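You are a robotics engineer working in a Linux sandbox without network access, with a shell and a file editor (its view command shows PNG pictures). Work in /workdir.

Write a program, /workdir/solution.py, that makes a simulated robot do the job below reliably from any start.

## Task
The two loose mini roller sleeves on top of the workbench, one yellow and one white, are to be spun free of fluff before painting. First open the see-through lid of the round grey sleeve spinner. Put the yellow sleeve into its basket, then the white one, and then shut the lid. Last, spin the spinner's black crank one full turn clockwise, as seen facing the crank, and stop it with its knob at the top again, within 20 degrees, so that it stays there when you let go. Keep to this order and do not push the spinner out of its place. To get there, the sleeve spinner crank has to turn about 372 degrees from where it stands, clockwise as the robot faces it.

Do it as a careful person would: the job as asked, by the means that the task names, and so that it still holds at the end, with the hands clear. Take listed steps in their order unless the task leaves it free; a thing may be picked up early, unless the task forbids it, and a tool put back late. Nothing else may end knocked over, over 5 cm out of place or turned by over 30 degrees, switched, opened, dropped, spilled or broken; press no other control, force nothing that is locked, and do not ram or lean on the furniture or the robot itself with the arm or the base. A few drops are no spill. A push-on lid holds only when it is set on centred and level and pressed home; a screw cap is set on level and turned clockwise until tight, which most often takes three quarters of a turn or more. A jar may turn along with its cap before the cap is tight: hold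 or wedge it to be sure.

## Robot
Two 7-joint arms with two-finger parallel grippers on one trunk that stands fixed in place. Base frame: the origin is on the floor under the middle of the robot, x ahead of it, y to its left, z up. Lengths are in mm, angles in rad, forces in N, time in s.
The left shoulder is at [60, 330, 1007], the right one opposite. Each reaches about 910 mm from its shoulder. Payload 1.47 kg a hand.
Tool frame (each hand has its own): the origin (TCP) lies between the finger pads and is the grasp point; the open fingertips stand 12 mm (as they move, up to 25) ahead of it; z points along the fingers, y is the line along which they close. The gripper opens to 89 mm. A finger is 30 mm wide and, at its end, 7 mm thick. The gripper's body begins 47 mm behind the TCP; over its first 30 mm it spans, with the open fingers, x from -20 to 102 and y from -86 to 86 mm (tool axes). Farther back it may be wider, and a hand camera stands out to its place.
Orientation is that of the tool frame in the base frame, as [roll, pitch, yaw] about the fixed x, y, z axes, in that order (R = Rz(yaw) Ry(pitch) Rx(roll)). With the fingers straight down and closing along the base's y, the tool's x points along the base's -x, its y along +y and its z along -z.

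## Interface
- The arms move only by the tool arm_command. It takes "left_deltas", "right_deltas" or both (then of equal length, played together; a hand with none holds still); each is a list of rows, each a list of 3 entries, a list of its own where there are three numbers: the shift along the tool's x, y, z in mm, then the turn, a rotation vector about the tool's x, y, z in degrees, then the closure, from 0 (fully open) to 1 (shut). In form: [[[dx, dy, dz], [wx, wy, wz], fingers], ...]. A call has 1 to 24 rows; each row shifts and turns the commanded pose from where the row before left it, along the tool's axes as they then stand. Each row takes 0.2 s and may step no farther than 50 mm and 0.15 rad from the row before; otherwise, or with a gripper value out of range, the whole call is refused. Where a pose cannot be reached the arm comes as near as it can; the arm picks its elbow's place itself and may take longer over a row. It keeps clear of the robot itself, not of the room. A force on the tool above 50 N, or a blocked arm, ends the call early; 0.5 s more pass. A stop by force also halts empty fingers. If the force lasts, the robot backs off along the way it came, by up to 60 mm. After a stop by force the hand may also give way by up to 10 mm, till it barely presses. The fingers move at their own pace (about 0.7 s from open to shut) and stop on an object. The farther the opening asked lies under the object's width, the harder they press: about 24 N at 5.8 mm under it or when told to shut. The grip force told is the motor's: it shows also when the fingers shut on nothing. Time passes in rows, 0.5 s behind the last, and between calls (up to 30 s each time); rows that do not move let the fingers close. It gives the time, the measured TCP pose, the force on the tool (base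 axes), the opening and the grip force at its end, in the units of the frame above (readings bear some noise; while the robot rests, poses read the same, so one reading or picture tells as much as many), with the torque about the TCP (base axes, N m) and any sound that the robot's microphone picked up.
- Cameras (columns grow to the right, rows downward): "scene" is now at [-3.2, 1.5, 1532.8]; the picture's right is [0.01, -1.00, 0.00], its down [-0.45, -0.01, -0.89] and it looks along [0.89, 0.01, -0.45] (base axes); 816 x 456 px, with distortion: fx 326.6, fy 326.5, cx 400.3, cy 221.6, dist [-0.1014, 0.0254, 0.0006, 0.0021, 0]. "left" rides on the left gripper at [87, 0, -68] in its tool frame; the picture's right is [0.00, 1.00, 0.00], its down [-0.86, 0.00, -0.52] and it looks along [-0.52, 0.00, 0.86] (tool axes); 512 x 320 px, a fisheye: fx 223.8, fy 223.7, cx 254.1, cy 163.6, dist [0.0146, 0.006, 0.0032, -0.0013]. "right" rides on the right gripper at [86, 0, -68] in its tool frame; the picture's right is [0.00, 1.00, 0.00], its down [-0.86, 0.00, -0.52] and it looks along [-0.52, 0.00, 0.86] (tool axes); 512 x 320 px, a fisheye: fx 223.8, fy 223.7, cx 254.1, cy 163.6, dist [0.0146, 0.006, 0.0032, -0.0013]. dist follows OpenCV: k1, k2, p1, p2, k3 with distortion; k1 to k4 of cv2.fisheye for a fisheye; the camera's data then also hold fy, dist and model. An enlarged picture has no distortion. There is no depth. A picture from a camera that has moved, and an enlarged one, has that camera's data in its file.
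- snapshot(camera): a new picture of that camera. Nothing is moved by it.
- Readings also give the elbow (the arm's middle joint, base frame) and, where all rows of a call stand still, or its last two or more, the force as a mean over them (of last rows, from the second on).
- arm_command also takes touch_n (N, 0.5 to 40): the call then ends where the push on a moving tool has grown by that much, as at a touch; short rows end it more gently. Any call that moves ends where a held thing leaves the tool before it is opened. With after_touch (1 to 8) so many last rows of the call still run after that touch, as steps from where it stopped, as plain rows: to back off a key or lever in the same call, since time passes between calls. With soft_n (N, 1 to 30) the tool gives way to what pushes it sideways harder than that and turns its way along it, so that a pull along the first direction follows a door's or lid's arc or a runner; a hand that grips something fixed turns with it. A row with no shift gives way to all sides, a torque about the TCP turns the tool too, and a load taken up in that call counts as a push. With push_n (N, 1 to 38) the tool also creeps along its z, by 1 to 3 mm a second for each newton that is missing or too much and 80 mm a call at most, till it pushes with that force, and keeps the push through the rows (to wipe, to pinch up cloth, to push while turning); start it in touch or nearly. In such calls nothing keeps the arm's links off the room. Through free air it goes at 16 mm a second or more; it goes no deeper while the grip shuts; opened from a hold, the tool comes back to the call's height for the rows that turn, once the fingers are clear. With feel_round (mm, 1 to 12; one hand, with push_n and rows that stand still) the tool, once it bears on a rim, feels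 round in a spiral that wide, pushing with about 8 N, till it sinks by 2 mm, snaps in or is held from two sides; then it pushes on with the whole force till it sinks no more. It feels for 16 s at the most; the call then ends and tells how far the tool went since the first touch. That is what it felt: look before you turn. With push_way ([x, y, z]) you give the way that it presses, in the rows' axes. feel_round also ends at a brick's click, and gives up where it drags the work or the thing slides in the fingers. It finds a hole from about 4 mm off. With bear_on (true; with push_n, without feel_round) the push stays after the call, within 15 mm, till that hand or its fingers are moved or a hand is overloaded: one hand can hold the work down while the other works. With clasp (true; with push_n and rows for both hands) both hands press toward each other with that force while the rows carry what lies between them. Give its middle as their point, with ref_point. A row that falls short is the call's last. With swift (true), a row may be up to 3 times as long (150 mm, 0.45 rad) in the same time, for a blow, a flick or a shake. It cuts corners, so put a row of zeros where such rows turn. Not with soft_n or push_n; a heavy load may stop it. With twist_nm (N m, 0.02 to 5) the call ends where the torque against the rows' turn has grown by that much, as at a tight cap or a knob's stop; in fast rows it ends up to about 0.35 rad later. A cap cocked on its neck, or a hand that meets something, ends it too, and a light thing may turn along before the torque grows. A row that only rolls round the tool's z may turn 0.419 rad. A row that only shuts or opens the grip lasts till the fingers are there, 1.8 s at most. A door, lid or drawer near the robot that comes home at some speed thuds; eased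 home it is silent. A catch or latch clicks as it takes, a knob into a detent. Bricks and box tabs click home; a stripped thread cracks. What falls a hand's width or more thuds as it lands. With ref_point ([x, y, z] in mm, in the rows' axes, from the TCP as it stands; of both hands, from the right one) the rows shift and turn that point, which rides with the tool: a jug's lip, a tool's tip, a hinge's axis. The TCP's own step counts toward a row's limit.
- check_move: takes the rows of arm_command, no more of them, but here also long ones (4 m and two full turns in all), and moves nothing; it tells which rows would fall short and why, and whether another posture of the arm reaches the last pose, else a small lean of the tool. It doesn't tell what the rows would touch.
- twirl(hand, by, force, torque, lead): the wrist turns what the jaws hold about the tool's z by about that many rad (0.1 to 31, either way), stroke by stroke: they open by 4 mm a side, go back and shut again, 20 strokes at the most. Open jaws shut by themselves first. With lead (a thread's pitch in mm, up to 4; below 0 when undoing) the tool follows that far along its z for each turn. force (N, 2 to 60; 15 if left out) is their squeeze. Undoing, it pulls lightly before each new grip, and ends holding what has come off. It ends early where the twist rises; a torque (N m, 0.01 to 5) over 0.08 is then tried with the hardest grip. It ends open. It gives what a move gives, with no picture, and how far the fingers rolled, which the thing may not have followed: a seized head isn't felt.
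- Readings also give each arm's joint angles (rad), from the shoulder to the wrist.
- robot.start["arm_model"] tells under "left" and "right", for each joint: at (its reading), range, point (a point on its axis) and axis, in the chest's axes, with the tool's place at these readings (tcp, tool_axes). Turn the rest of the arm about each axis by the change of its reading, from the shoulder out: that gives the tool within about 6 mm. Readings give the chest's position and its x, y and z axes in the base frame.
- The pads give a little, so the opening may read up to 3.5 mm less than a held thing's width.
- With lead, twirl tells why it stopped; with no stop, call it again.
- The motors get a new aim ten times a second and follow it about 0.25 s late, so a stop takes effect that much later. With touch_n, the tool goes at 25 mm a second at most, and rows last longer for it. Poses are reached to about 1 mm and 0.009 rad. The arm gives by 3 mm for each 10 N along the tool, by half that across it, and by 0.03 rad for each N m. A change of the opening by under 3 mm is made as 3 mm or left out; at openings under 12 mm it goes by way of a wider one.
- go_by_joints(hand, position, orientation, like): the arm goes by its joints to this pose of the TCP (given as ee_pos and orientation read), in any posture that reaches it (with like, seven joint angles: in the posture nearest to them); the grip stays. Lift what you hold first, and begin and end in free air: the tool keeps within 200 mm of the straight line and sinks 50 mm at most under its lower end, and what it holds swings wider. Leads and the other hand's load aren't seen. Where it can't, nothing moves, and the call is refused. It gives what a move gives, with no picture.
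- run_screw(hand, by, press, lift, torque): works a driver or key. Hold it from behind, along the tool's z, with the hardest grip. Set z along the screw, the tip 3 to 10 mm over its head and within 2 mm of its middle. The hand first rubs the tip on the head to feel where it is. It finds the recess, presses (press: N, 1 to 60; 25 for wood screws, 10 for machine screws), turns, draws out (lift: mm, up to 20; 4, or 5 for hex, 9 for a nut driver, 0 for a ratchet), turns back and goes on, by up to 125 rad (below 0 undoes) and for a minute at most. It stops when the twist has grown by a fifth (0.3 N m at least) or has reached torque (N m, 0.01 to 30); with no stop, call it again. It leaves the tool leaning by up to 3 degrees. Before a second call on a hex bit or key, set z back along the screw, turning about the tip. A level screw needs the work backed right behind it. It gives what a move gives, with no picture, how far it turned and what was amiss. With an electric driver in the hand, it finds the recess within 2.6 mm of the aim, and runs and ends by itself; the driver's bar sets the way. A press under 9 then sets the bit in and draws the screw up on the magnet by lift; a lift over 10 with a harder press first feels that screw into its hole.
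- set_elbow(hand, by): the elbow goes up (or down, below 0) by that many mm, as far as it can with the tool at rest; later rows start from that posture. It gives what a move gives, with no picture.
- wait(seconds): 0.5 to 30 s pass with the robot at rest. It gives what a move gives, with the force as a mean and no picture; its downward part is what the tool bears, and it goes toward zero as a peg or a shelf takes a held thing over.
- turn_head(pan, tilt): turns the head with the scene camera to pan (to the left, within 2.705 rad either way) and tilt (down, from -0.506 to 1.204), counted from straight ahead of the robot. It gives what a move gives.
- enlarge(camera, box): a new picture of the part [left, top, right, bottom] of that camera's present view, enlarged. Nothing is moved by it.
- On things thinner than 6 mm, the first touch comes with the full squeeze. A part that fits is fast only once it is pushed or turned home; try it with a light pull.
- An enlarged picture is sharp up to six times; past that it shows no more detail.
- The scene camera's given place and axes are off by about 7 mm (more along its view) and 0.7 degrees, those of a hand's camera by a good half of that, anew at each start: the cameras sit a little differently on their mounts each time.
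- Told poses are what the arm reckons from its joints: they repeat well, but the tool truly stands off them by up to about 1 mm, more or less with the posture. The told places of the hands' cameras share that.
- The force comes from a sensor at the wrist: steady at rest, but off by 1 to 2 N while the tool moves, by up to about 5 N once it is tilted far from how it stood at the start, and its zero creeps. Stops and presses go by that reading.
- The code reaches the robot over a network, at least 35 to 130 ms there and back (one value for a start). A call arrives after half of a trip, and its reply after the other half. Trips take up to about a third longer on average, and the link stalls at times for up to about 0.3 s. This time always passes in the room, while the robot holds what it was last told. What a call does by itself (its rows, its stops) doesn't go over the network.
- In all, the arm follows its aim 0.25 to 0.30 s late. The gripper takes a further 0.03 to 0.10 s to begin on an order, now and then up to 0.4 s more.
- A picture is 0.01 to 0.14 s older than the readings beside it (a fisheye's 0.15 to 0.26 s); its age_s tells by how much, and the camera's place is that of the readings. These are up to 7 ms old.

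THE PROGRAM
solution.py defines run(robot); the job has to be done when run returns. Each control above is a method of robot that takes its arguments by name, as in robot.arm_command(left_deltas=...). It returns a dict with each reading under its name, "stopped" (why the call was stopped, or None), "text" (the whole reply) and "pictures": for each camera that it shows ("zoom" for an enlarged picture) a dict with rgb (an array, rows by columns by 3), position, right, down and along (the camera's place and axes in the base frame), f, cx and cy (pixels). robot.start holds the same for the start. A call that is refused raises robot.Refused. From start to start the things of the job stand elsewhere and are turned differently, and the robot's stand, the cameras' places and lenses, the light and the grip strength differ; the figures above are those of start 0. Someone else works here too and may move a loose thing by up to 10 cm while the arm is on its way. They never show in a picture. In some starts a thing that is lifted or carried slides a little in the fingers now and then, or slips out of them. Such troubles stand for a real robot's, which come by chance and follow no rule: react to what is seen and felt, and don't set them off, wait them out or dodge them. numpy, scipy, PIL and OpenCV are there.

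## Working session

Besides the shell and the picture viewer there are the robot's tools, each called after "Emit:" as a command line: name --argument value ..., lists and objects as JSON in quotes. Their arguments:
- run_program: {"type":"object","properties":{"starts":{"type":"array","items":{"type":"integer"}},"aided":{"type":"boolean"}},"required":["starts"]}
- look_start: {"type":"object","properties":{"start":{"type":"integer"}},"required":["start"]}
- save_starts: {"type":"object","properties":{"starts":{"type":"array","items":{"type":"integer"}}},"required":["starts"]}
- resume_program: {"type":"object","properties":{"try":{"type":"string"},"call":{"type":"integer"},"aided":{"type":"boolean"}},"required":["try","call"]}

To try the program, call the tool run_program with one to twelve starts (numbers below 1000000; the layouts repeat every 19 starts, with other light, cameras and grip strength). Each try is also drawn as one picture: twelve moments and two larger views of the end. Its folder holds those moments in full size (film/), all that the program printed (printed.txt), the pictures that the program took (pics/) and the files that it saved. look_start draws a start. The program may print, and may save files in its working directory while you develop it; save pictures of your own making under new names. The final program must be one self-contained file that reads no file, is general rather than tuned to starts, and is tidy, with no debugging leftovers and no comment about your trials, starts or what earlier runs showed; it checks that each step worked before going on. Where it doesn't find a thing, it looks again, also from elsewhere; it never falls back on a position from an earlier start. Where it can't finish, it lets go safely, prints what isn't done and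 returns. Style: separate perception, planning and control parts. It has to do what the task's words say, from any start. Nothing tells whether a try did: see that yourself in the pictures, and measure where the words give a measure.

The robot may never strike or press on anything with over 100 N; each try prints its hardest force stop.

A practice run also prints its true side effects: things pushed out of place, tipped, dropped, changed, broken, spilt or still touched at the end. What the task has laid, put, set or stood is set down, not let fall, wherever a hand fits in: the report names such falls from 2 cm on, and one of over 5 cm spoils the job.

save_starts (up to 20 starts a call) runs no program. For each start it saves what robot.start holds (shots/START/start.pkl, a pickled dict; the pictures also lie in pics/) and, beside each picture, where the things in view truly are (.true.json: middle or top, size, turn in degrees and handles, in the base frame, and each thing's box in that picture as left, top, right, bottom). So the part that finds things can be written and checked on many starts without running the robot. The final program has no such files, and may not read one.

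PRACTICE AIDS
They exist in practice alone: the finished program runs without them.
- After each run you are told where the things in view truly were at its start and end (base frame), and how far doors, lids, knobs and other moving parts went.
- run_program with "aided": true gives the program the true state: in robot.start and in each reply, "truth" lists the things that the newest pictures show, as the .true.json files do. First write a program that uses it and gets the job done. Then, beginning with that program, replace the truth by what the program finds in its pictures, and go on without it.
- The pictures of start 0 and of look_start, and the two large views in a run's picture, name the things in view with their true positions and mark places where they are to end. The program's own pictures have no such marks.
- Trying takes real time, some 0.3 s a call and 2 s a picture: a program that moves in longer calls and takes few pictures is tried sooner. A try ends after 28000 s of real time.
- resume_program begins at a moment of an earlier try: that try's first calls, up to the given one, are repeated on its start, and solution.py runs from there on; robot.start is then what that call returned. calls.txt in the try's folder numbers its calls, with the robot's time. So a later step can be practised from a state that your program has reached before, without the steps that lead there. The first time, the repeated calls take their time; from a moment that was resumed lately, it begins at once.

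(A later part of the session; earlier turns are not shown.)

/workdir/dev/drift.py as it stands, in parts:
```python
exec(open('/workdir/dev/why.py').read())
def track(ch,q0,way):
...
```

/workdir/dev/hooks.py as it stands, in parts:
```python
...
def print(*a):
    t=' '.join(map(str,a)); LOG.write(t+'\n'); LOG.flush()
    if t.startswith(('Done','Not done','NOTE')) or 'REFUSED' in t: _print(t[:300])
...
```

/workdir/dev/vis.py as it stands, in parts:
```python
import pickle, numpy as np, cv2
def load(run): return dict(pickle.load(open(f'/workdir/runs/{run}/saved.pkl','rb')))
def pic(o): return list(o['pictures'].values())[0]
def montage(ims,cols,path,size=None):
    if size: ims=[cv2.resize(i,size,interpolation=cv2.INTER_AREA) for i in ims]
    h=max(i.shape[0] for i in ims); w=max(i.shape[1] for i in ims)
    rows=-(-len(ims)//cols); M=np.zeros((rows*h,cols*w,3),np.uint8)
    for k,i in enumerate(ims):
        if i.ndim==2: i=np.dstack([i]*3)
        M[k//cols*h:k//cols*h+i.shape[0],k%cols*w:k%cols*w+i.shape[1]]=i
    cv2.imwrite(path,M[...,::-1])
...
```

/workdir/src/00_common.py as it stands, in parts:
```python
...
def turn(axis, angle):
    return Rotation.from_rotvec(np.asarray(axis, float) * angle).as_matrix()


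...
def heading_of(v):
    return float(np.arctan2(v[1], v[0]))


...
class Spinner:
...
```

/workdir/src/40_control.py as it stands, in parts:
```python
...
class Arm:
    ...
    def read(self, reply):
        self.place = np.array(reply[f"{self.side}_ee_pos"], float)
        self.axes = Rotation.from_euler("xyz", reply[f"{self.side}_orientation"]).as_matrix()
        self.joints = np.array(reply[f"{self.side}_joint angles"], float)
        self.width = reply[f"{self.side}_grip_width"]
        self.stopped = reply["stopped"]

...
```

```bash
cd /workdir && python3 - <<'E'
import json
L=json.load(open('runs/015_start4/log.json'))
for e in L: print(e['n'],e['call'],e['who'][:60],e['kw'])
E
ls runs/015_start4/pics | head -20; cat runs/015_start4/pics/$(ls runs/015_start4/pics | grep zoom.json | sed -n 4p)
```

```text
7 snapshot view<find_spinner<survey {'camera': 'scene'}
8 enlarge find_spinner<survey<_run_code {'camera': 'scene', 'box': [386.0, 105.0, 640.0, 359.0]}
9 snapshot view<find_spinner<survey {'camera': 'scene'}
10 enlarge view<find_spinner<survey {'camera': 'scene', 'box': [215.0, 88.0, 499.0, 372.0]}
17 snapshot view<hand_view<survey {'camera': 'left'}
18 enlarge view<hand_view<survey {'camera': 'left', 'box': [117.0, 25.0, 390.0, 299.0]}
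22 snapshot view<hand_view<survey {'camera': 'left'}
23 enlarge view<hand_view<survey {'camera': 'left', 'box': [115.0, 26.0, 389.0, 299.0]}
28 snapshot view<hand_view<survey {'camera': 'left'}
29 enlarge view<hand_view<survey {'camera': 'left', 'box': [116.0, 25.0, 390.0, 299.0]}
41 snapshot view<hand_view<survey {'camera': 'right'}
42 enlarge view<hand_view<survey {'camera': 'right', 'box': [117.0, 27.0, 391.0, 301.0]}
46 snapshot view<hand_view<survey {'camera': 'right'}
47 enlarge view<hand_view<survey {'camera': 'right', 'box': [117.0, 25.0, 392.0, 301.0]}
51 snapshot view<hand_view<survey {'camera': 'right'}
52 enlarge view<hand_view<survey {'camera': 'right', 'box': [117.0, 26.0, 392.0, 301.0]}
58 snapshot view<track_from_head<overlook<swing_lid {'camera': 'scene'}
59 enlarge view<track_from_head<overlook<swing_lid {'camera': 'scene', 'box': [333.0, 7.0, 710.0, 383.0]}
66 snapshot view<track_from_hand<spinner_as_planned<carry_lid<swing_lid {'camera': 'right'}
79 snapshot view<track_from_head<overlook<swing_lid {'camera': 'scene'}
80 enlarge view<track_from_head<overlook<swing_lid {'camera': 'scene', 'box': [333.0, 7.0, 710.0, 383.0]}
82 snapshot view<track_from_head<overlook<put_in {'camera': 'scene'}
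83 enlarge view<track_from_head<overlook<put_in {'camera': 'scene', 'box': [333.0, 7.0, 710.0, 383.0]}
88 snapshot view<sleeve_from_hand<pick<put_in {'camera': 'left'}
89 enlarge view<sleeve_from_hand<pick<put_in {'camera': 'left', 'box': [173.0, 64.0, 334.0, 225.0]}
91 snapshot view<sleeve_from_hand<pick<put_in {'camera': 'left'}
92 enlarge view<sleeve_from_hand<pick<put_in {'camera': 'left', 'box': [152.0, 68.0, 355.0, 271.0]}
97 snapshot view<load_in_hand<still_held<pick<put_in {'camera': 'left'}
98 enlarge view<load_in_hand<still_held<pick<put_in {'camera': 'left', 'box': [142.0, 97.0, 365.0, 319.0]}
105 snapshot view<load_in_hand<still_held<set_down<put_in {'camera': 'left'}
106 enlarge view<load_in_hand<still_held<set_down<put_in {'camera': 'left', 'box': [142.0, 98.0, 363.0, 320.0]}
107 snapshot view<track_from_hand<spinner_as_planned<set_down<put_in {'camera': 'left'}
110 snapshot view<load_in_hand<still_held<set_down<put_in {'camera': 'left'}
111 enlarge view<load_in_hand<still_held<set_down<put_in {'camera': 'left', 'box': [141.0, 98.0, 363.0, 320.0]}
115 snapshot view<hand_view<set_down<put_in {'camera': 'left'}
116 enlarge view<hand_view<set_down<put_in {'camera': 'left', 'box': [142.0, 20.0, 366.0, 244.0]}
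122 snapshot view<track_from_head<overlook<put_in {'camera': 'scene'}
123 enlarge view<track_from_head<overlook<put_in {'camera': 'scene', 'box': [333.0, 7.0, 710.0, 383.0]}
125 snapshot view<track_from_head<overlook<put_in {'camera': 'scene'}
126 enlarge view<track_from_head<overlook<put_in {'camera': 'scene', 'box': [333.0, 7.0, 710.0, 383.0]}
131 snapshot view<sleeve_from_hand<pick<put_in {'camera': 'left'}
132 enlarge view<sleeve_from_hand<pick<put_in {'camera': 'left', 'box': [172.0, 62.0, 334.0, 224.0]}
134 snapshot view<sleeve_from_hand<pick<put_in {'camera': 'left'}
135 enlarge view<sleeve_from_hand<pick<put_in {'camera': 'left', 'box': [152.0, 67.0, 355.0, 270.0]}
140 snapshot view<load_in_hand<still_held<pick<put_in {'camera': 'left'}
141 enlarge view<load_in_hand<still_held<pick<put_in {'camera': 'left', 'box': [142.0, 95.0, 364.0, 317.0]}
149 snapshot view<load_in_hand<still_held<set_down<put_in {'camera': 'left'}
150 enlarge view<load_in_hand<still_held<set_down<put_in {'camera': 'left', 'box': [141.0, 96.0, 363.0, 318.0]}
151 snapshot view<track_from_hand<spinner_as_planned<set_down<put_in {'camera': 'left'}
154 snapshot view<load_in_hand<still_held<set_down<put_in {'camera': 'left'}
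155 enlarge view<load_in_hand<still_held<set_down<put_in {'camera': 'left', 'box': [141.0, 95.0, 364.0, 318.0]}
159 snapshot view<hand_view<set_down<put_in {'camera': 'left'}
160 enlarge view<hand_view<set_down<put_in {'camera': 'left', 'box': [145.0, 25.0, 361.0, 241.0]}
166 snapshot view<track_from_head<overlook<put_in {'camera': 'scene'}
167 enlarge view<track_from_head<overlook<put_in {'camera': 'scene', 'box': [333.0, 7.0, 710.0, 383.0]}
169 snapshot view<track_from_head<overlook<swing_lid {'camera': 'scene'}
170 enlarge view<track_from_head<overlook<swing_lid {'camera': 'scene', 'box': [333.0, 7.0, 710.0, 383.0]}
176 snapshot view<track_from_hand<spinner_as_planned<carry_lid<swing_lid {'camera': 'right'}
191 snapshot view<track_from_head<overlook<swing_lid {'camera': 'scene'}
192 enlarge view<track_from_head<overlook<swing_lid {'camera': 'scene', 'box': [333.0, 7.0, 710.0, 383.0]}
194 snapshot view<track_from_head<overlook<turn_crank {'camera': 'scene'}
195 enlarge view<track_from_head<overlook<turn_crank {'camera': 'scene', 'box': [333.0, 7.0, 710.0, 383.0]}
202 snapshot view<track_from_hand<spinner_as_planned<stroke<turn_crank {'camera': 'right'}
212 snapshot view<track_from_hand<spinner_as_planned<stroke<turn_crank {'camera': 'right'}
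219 snapshot view<track_from_head<overlook<turn_crank {'camera': 'scene'}
220 enlarge view<track_from_head<overlook<turn_crank {'camera': 'scene', 'box': [333.0, 7.0, 710.0, 383.0]}
226 snapshot view<track_from_hand<spinner_as_planned<stroke<turn_crank {'camera': 'left'}
236 snapshot view<track_from_hand<spinner_as_planned<stroke<turn_crank {'camera': 'left'}
241 snapshot view<track_from_head<overlook<turn_crank {'camera': 'scene'}
242 enlarge view<track_from_head<overlook<turn_crank {'camera': 'scene', 'box': [333.0, 7.0, 710.0, 383.0]}
000_left.json
000_left.png
000_right.json
000_right.png
000_scene.json
000_scene.png
008_scene.json
008_scene.png
009_zoom.json
009_zoom.png
010_scene.json
010_scene.png
011_zoom.json
011_zoom.png
020_left.json
020_left.png
021_zoom.json
021_zoom.png
026_left.json
026_left.png
{"position": [451.3, -182.1, 1317.7], "right": [-0.0741, -0.9118, -0.4037], "down": [-0.8804, 0.2499, -0.4031], "along": [0.4685, 0.3256, -0.8213], "f": 315.5, "cx": 261.0, "cy": 258.6, "age_s": 0.184}
```

```bash
cd /workdir && cat > dev/data.py <<'E'
import glob, json, os, sys, time, pickle
import numpy as np, cv2
np.set_printoptions(precision=2,suppress=True,linewidth=190)
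for f in sorted(glob.glob('/workdir/src/[0-3]*.py')): exec(compile(open(f).read(),f,'exec'))
sys.path.insert(0,'/workdir/dev')
from vis import montage
class Rec:
    def __init__(s,e,f):
        s.__dict__.update(e); s.file=f; s.cam=e['kw']['camera']; s.zoom=e['call']=='enlarge'
    @property
    def pic(s):
        p=json.load(open(s.file[:-4]+'.json')); p['rgb']=cv2.imread(s.file)[...,::-1].copy(); return p
def true_spinner(truth,old):
    c=[t for t in truth if t['name'].endswith('crank')]; l=[t for t in truth if t['name'].endswith('spinner lid')]
    sp=old
    if c:
        c=c[0]; yaw=np.round(heading_of(c['axis'])/(pi/4))*pi/4
        sp=Spinner(np.array(c['pivot'])-turn(Z,yaw)@[-130,20,75],yaw,radians(c['now']-180),old.lid if old else 0)
    if l and sp: sp=replace(sp,lid=radians(l[0]['now']))
    return sp
def records(run):
    d=f'/workdir/runs/{run}'; L=json.load(open(d+'/log.json'))
    F=[f for f in sorted(glob.glob(d+'/pics/*.png')) if not os.path.basename(f).startswith('000')]
    R=[Rec(e,f) for e,f in zip(L,F)]; sp=None; sl=[]
    for r in R:
        assert ('zoom' in r.file)==r.zoom,(run,r.n,r.file)
        sp=r.sp=true_spinner(r.truth or [],sp)
        r.seen=[t for t in r.truth or [] if t['name'].endswith('sleeve')]
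        if len(r.seen)==2: sl=[np.array(t['centre'],float) for t in r.seen]
        elif len(r.seen)==1 and sl:
            sl=list(sl); c=np.array(r.seen[0]['centre'],float); sl[int(np.argmin([np.linalg.norm(c-x) for x in sl]))]=c
        r.sl=sl; r.run=run
    return R
RUNS=[os.path.basename(d) for d in sorted(glob.glob('/workdir/runs/01[2356]_*'))]
E
python3 - <<'E'
exec(open('/workdir/dev/data.py').read())
for run in RUNS:
    try: R=records(run); print(run,len(R),end='; ')
    except Exception as e: print(run,'ERR',e)
R=records('015_start4')
ims=[r.pic['rgb'] for r in R if r.zoom and 'survey' in r.who and r.cam!='scene']
montage(ims,3,'/workdir/pics/a.png')
E
```

```text
012_start0 70; 012_start13 36; 012_start18 70; 012_start2 85; 013_start1 70; 013_start10 70; 013_start13 73; 013_start14 73; 013_start3 70; 013_start7 70; 015_start13 90; 015_start4 70; 015_start5 70; 015_start6 70; 015_start8 70; 016_start11 70; 016_start12 70; 016_start13 78; 016_start15 70; 016_start9 70; 
```

View /workdir/pics/a.png

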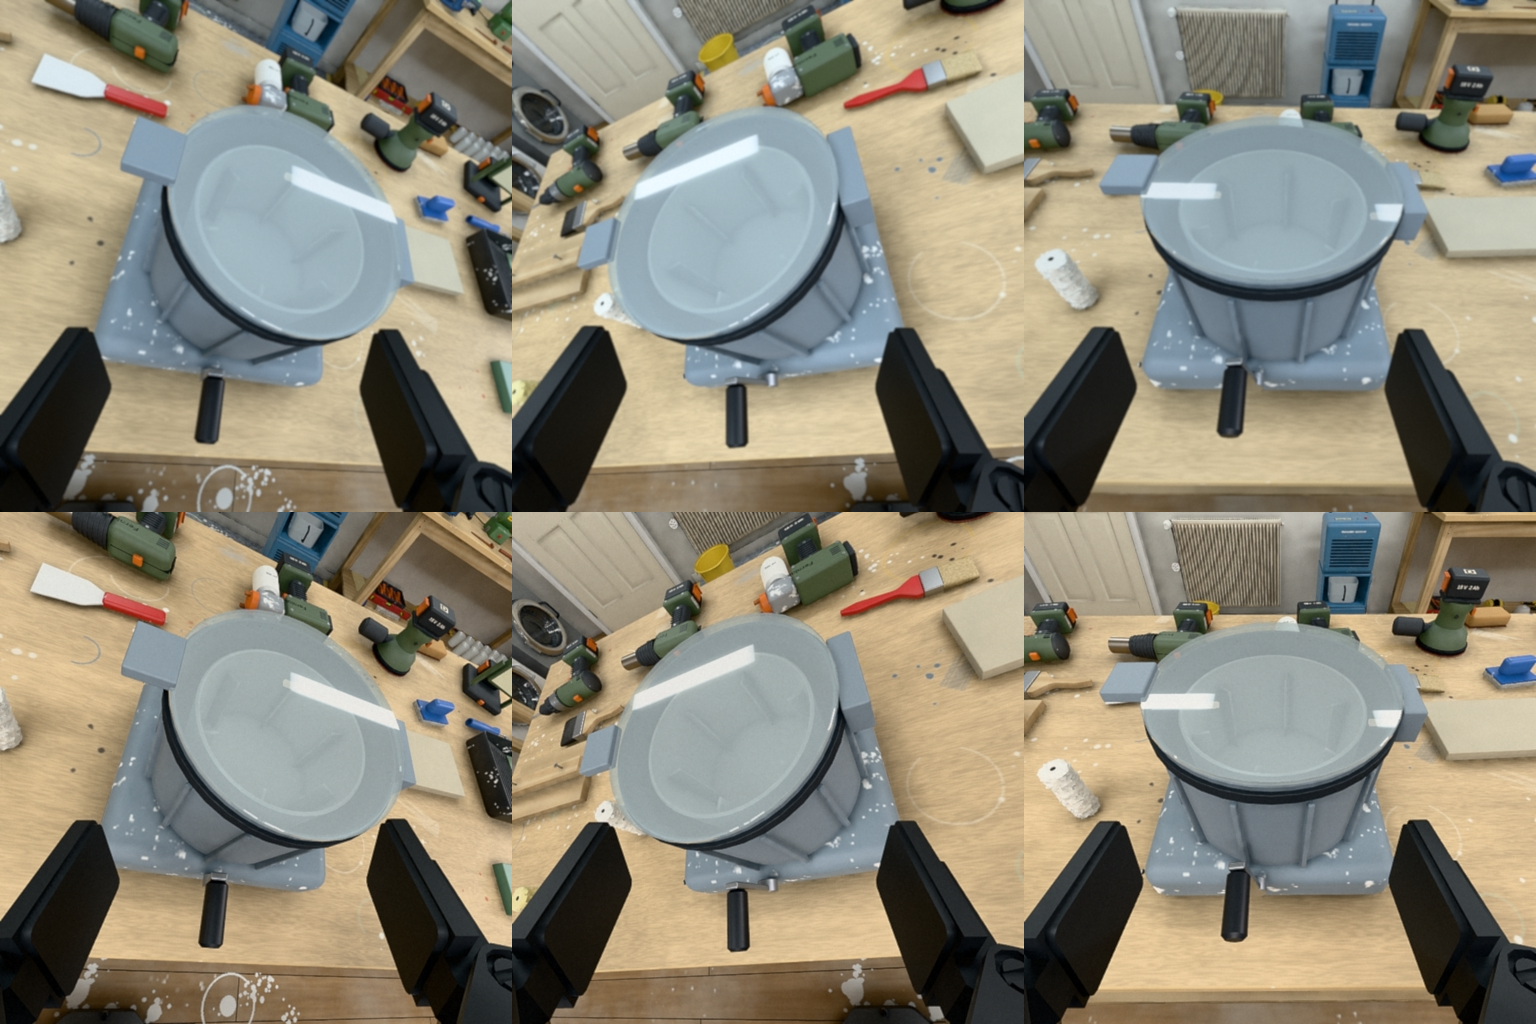

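```bash
cd /workdir && python3 - <<'E'
exec(open('/workdir/dev/data.py').read())
R=records('015_start4')
ims=[r.pic['rgb'] for r in R if 'track_from_hand' in r.who]
R=records('016_start13')
ims+=[r.pic['rgb'] for r in R if 'track_from_hand' in r.who][3:7]
montage(ims,3,'/workdir/pics/a.png')
E
```

```text
(no output)
```

View /workdir/pics/a.png

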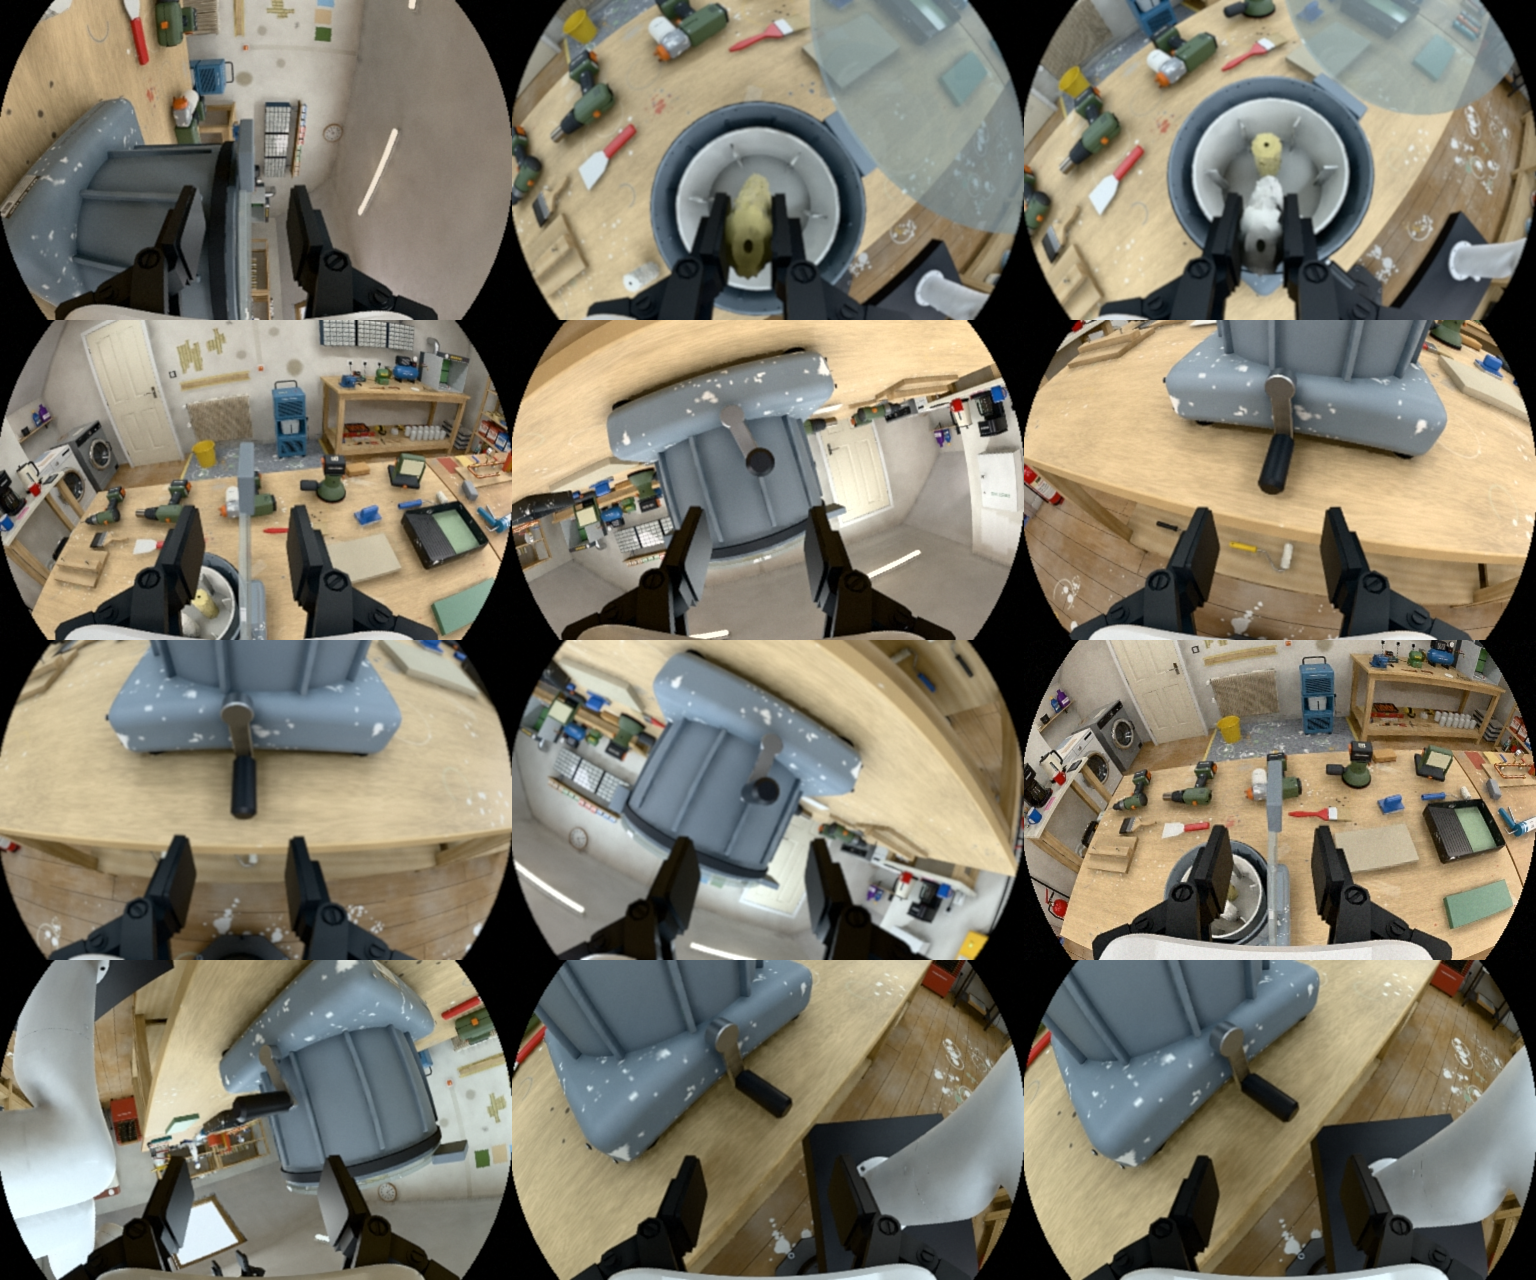

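```bash
cd /workdir && ls && ls src dev runs && cat src/00_common.py
```

```text
dev
pics
runs
shots
solution.py
src
start0
dev:
base.py
build.sh
data.py
drift.py
e1.py
hooks.py
kin.py
offline.py
stub.py
vis.py
why.py

runs:
002_start18
003_start0
004_start0
005_start0
006_start0
007_start0
008_start0
009_start0
010_start0
011_start0
012_start0
012_start13
012_start18
012_start2
013_start1
013_start10
013_start13
013_start14
013_start3
013_start7
014_start0
015_start13
015_start4
015_start5
015_start6
015_start8
016_start11
016_start12
016_start13
016_start15
016_start9

src:
00_common.py
30_plan.py
40_control.py
50_job.py
"""Loads two roller sleeves into a hand-cranked spinner, shuts it and turns its crank once.

Parts: shapes of the things, perception, planning, control, and the job that ties them together.
Lengths are in mm and angles in rad; places are in the robot's base frame unless said otherwise.
"""
from collections import Counter, namedtuple
from dataclasses import dataclass, replace
from itertools import product
from math import ceil, cos, pi, radians, sin

import cv2
import numpy as np
from scipy.optimize import least_squares
from scipy.spatial.transform import Rotation

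SIDES = ("left", "right")
COLOURS = ("yellow", "white")
X, Y, Z = np.eye(3)


class Trouble(Exception):
    """A step did not work."""


def unit(v):
    v = np.asarray(v, float)
    return v / np.maximum(np.linalg.norm(v, axis=-1, keepdims=True), 1e-9)


def turn(axis, angle):
    return Rotation.from_rotvec(np.asarray(axis, float) * angle).as_matrix()


def turn_between(a, b):
    """The rotation vector, in the axes a, that takes them to the axes b."""
    return Rotation.from_matrix(a.T @ b).as_rotvec()


def axes_from(z, x):
    """Axes with the given z and with their x as near to the given one as can be."""
    z = unit(z)
    x = unit(x - z * (z @ x))
    return np.column_stack([x, np.cross(z, x), z])


def level(heading):
    """Horizontal unit vectors of the given headings."""
    heading = np.asarray(heading, float)
    return np.stack([np.cos(heading), np.sin(heading), 0 * heading], -1)


def heading_of(v):
    return float(np.arctan2(v[1], v[0]))


def wrap(angle):
    return (angle + pi) % (2 * pi) - pi


# ======================================================================================================
# Shapes of the things
# ======================================================================================================
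# The spinner's own frame lies on the bench under the basket's axis. Seen facing the crank, its x points
# away and its y to the left. The crank's angle counts clockwise from the top.

USUAL_BENCH_HEIGHT = 880.0
BASE_LOW, BASE_HIGH = np.array([-130.0, -130.0, 8.0]), np.array([130.0, 140.0, 70.0])
DRUM_RADIUS, DRUM_INSIDE, DRUM_TOP = 117.0, 112.0, 228.0
BAND_RADIUS, BAND_LOW, BAND_HIGH = 122.0, 210.0, 224.0
BASKET_INSIDE, BASKET_TOP, BASKET_FLOOR = 89.0, 210.0, 97.0
RIB_INSIDE, RIB_TOP = 68.0, 190.0
HINGE = np.array([0.0, -130.0, 235.0])
HINGE_LOW, HINGE_HIGH = np.array([-40.0, -140.0, 190.0]), np.array([40.0, -120.0, 230.0])
LID_RADIUS, LID_TOP, LID_OPEN = 121.0, 236.0, radians(97)
TAB_LOW, TAB_HIGH = np.array([-25.0, 110.0, 229.0]), np.array([25.0, 150.0, 241.0])
CRANK_AXIS, CRANK_RADIUS = np.array([0.0, 20.0, 75.0]), 55.0
KNOB_ROOT, KNOB_END, KNOB_RADIUS = -150.0, -201.0, 11.0
SLEEVE_RADIUS, SLEEVE_HALF = 18.0, 50.0

FULL_OPENING = 88.8
FINGER_HALF_WIDTH = 15.0
CAMERA_PLACE, CAMERA_PITCH = np.array([87.0, 0.0, -68.0]), radians(31.2)


def fingertip_reach(opening):
    """How far the fingertips stand ahead of the TCP at an opening."""
    return np.interp(opening, [20, 36, 50, 60, 70, 80, 89], [24.5, 24.0, 22.5, 20.5, 18.2, 15.2, 12.0])


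def knob_place(crank, x):
    """The point of the knob's axis at the given x, in the spinner's frame."""
    return CRANK_AXIS + np.array([x, -CRANK_RADIUS * sin(crank), CRANK_RADIUS * cos(crank)])


def swing_with_lid(points, lid):
    """Points of the shut lid, in the spinner's frame, once it has opened by an angle."""
    return (points - HINGE) @ turn(X, lid).T + HINGE


@dataclass(frozen=True)
class Spinner:
    origin: np.ndarray
    yaw: float
    crank: float = 0.0
    lid: float = 0.0

    @property
    def axes(self):
        return turn(Z, self.yaw)

    @property
    def bench(self):
        return self.origin[2]

    def to_base(self, points):
        return np.asarray(points, float) @ self.axes.T + self.origin

    def to_own(self, points):
        return (points - self.origin) @ self.axes


@dataclass(frozen=True)
class Sleeve:
    centre: np.ndarray
    axis: np.ndarray

    @property
    def upright(self):
        return abs(self.axis[2]) > 0.9


Waypoint = namedtuple("Waypoint", "place axes opening")
```

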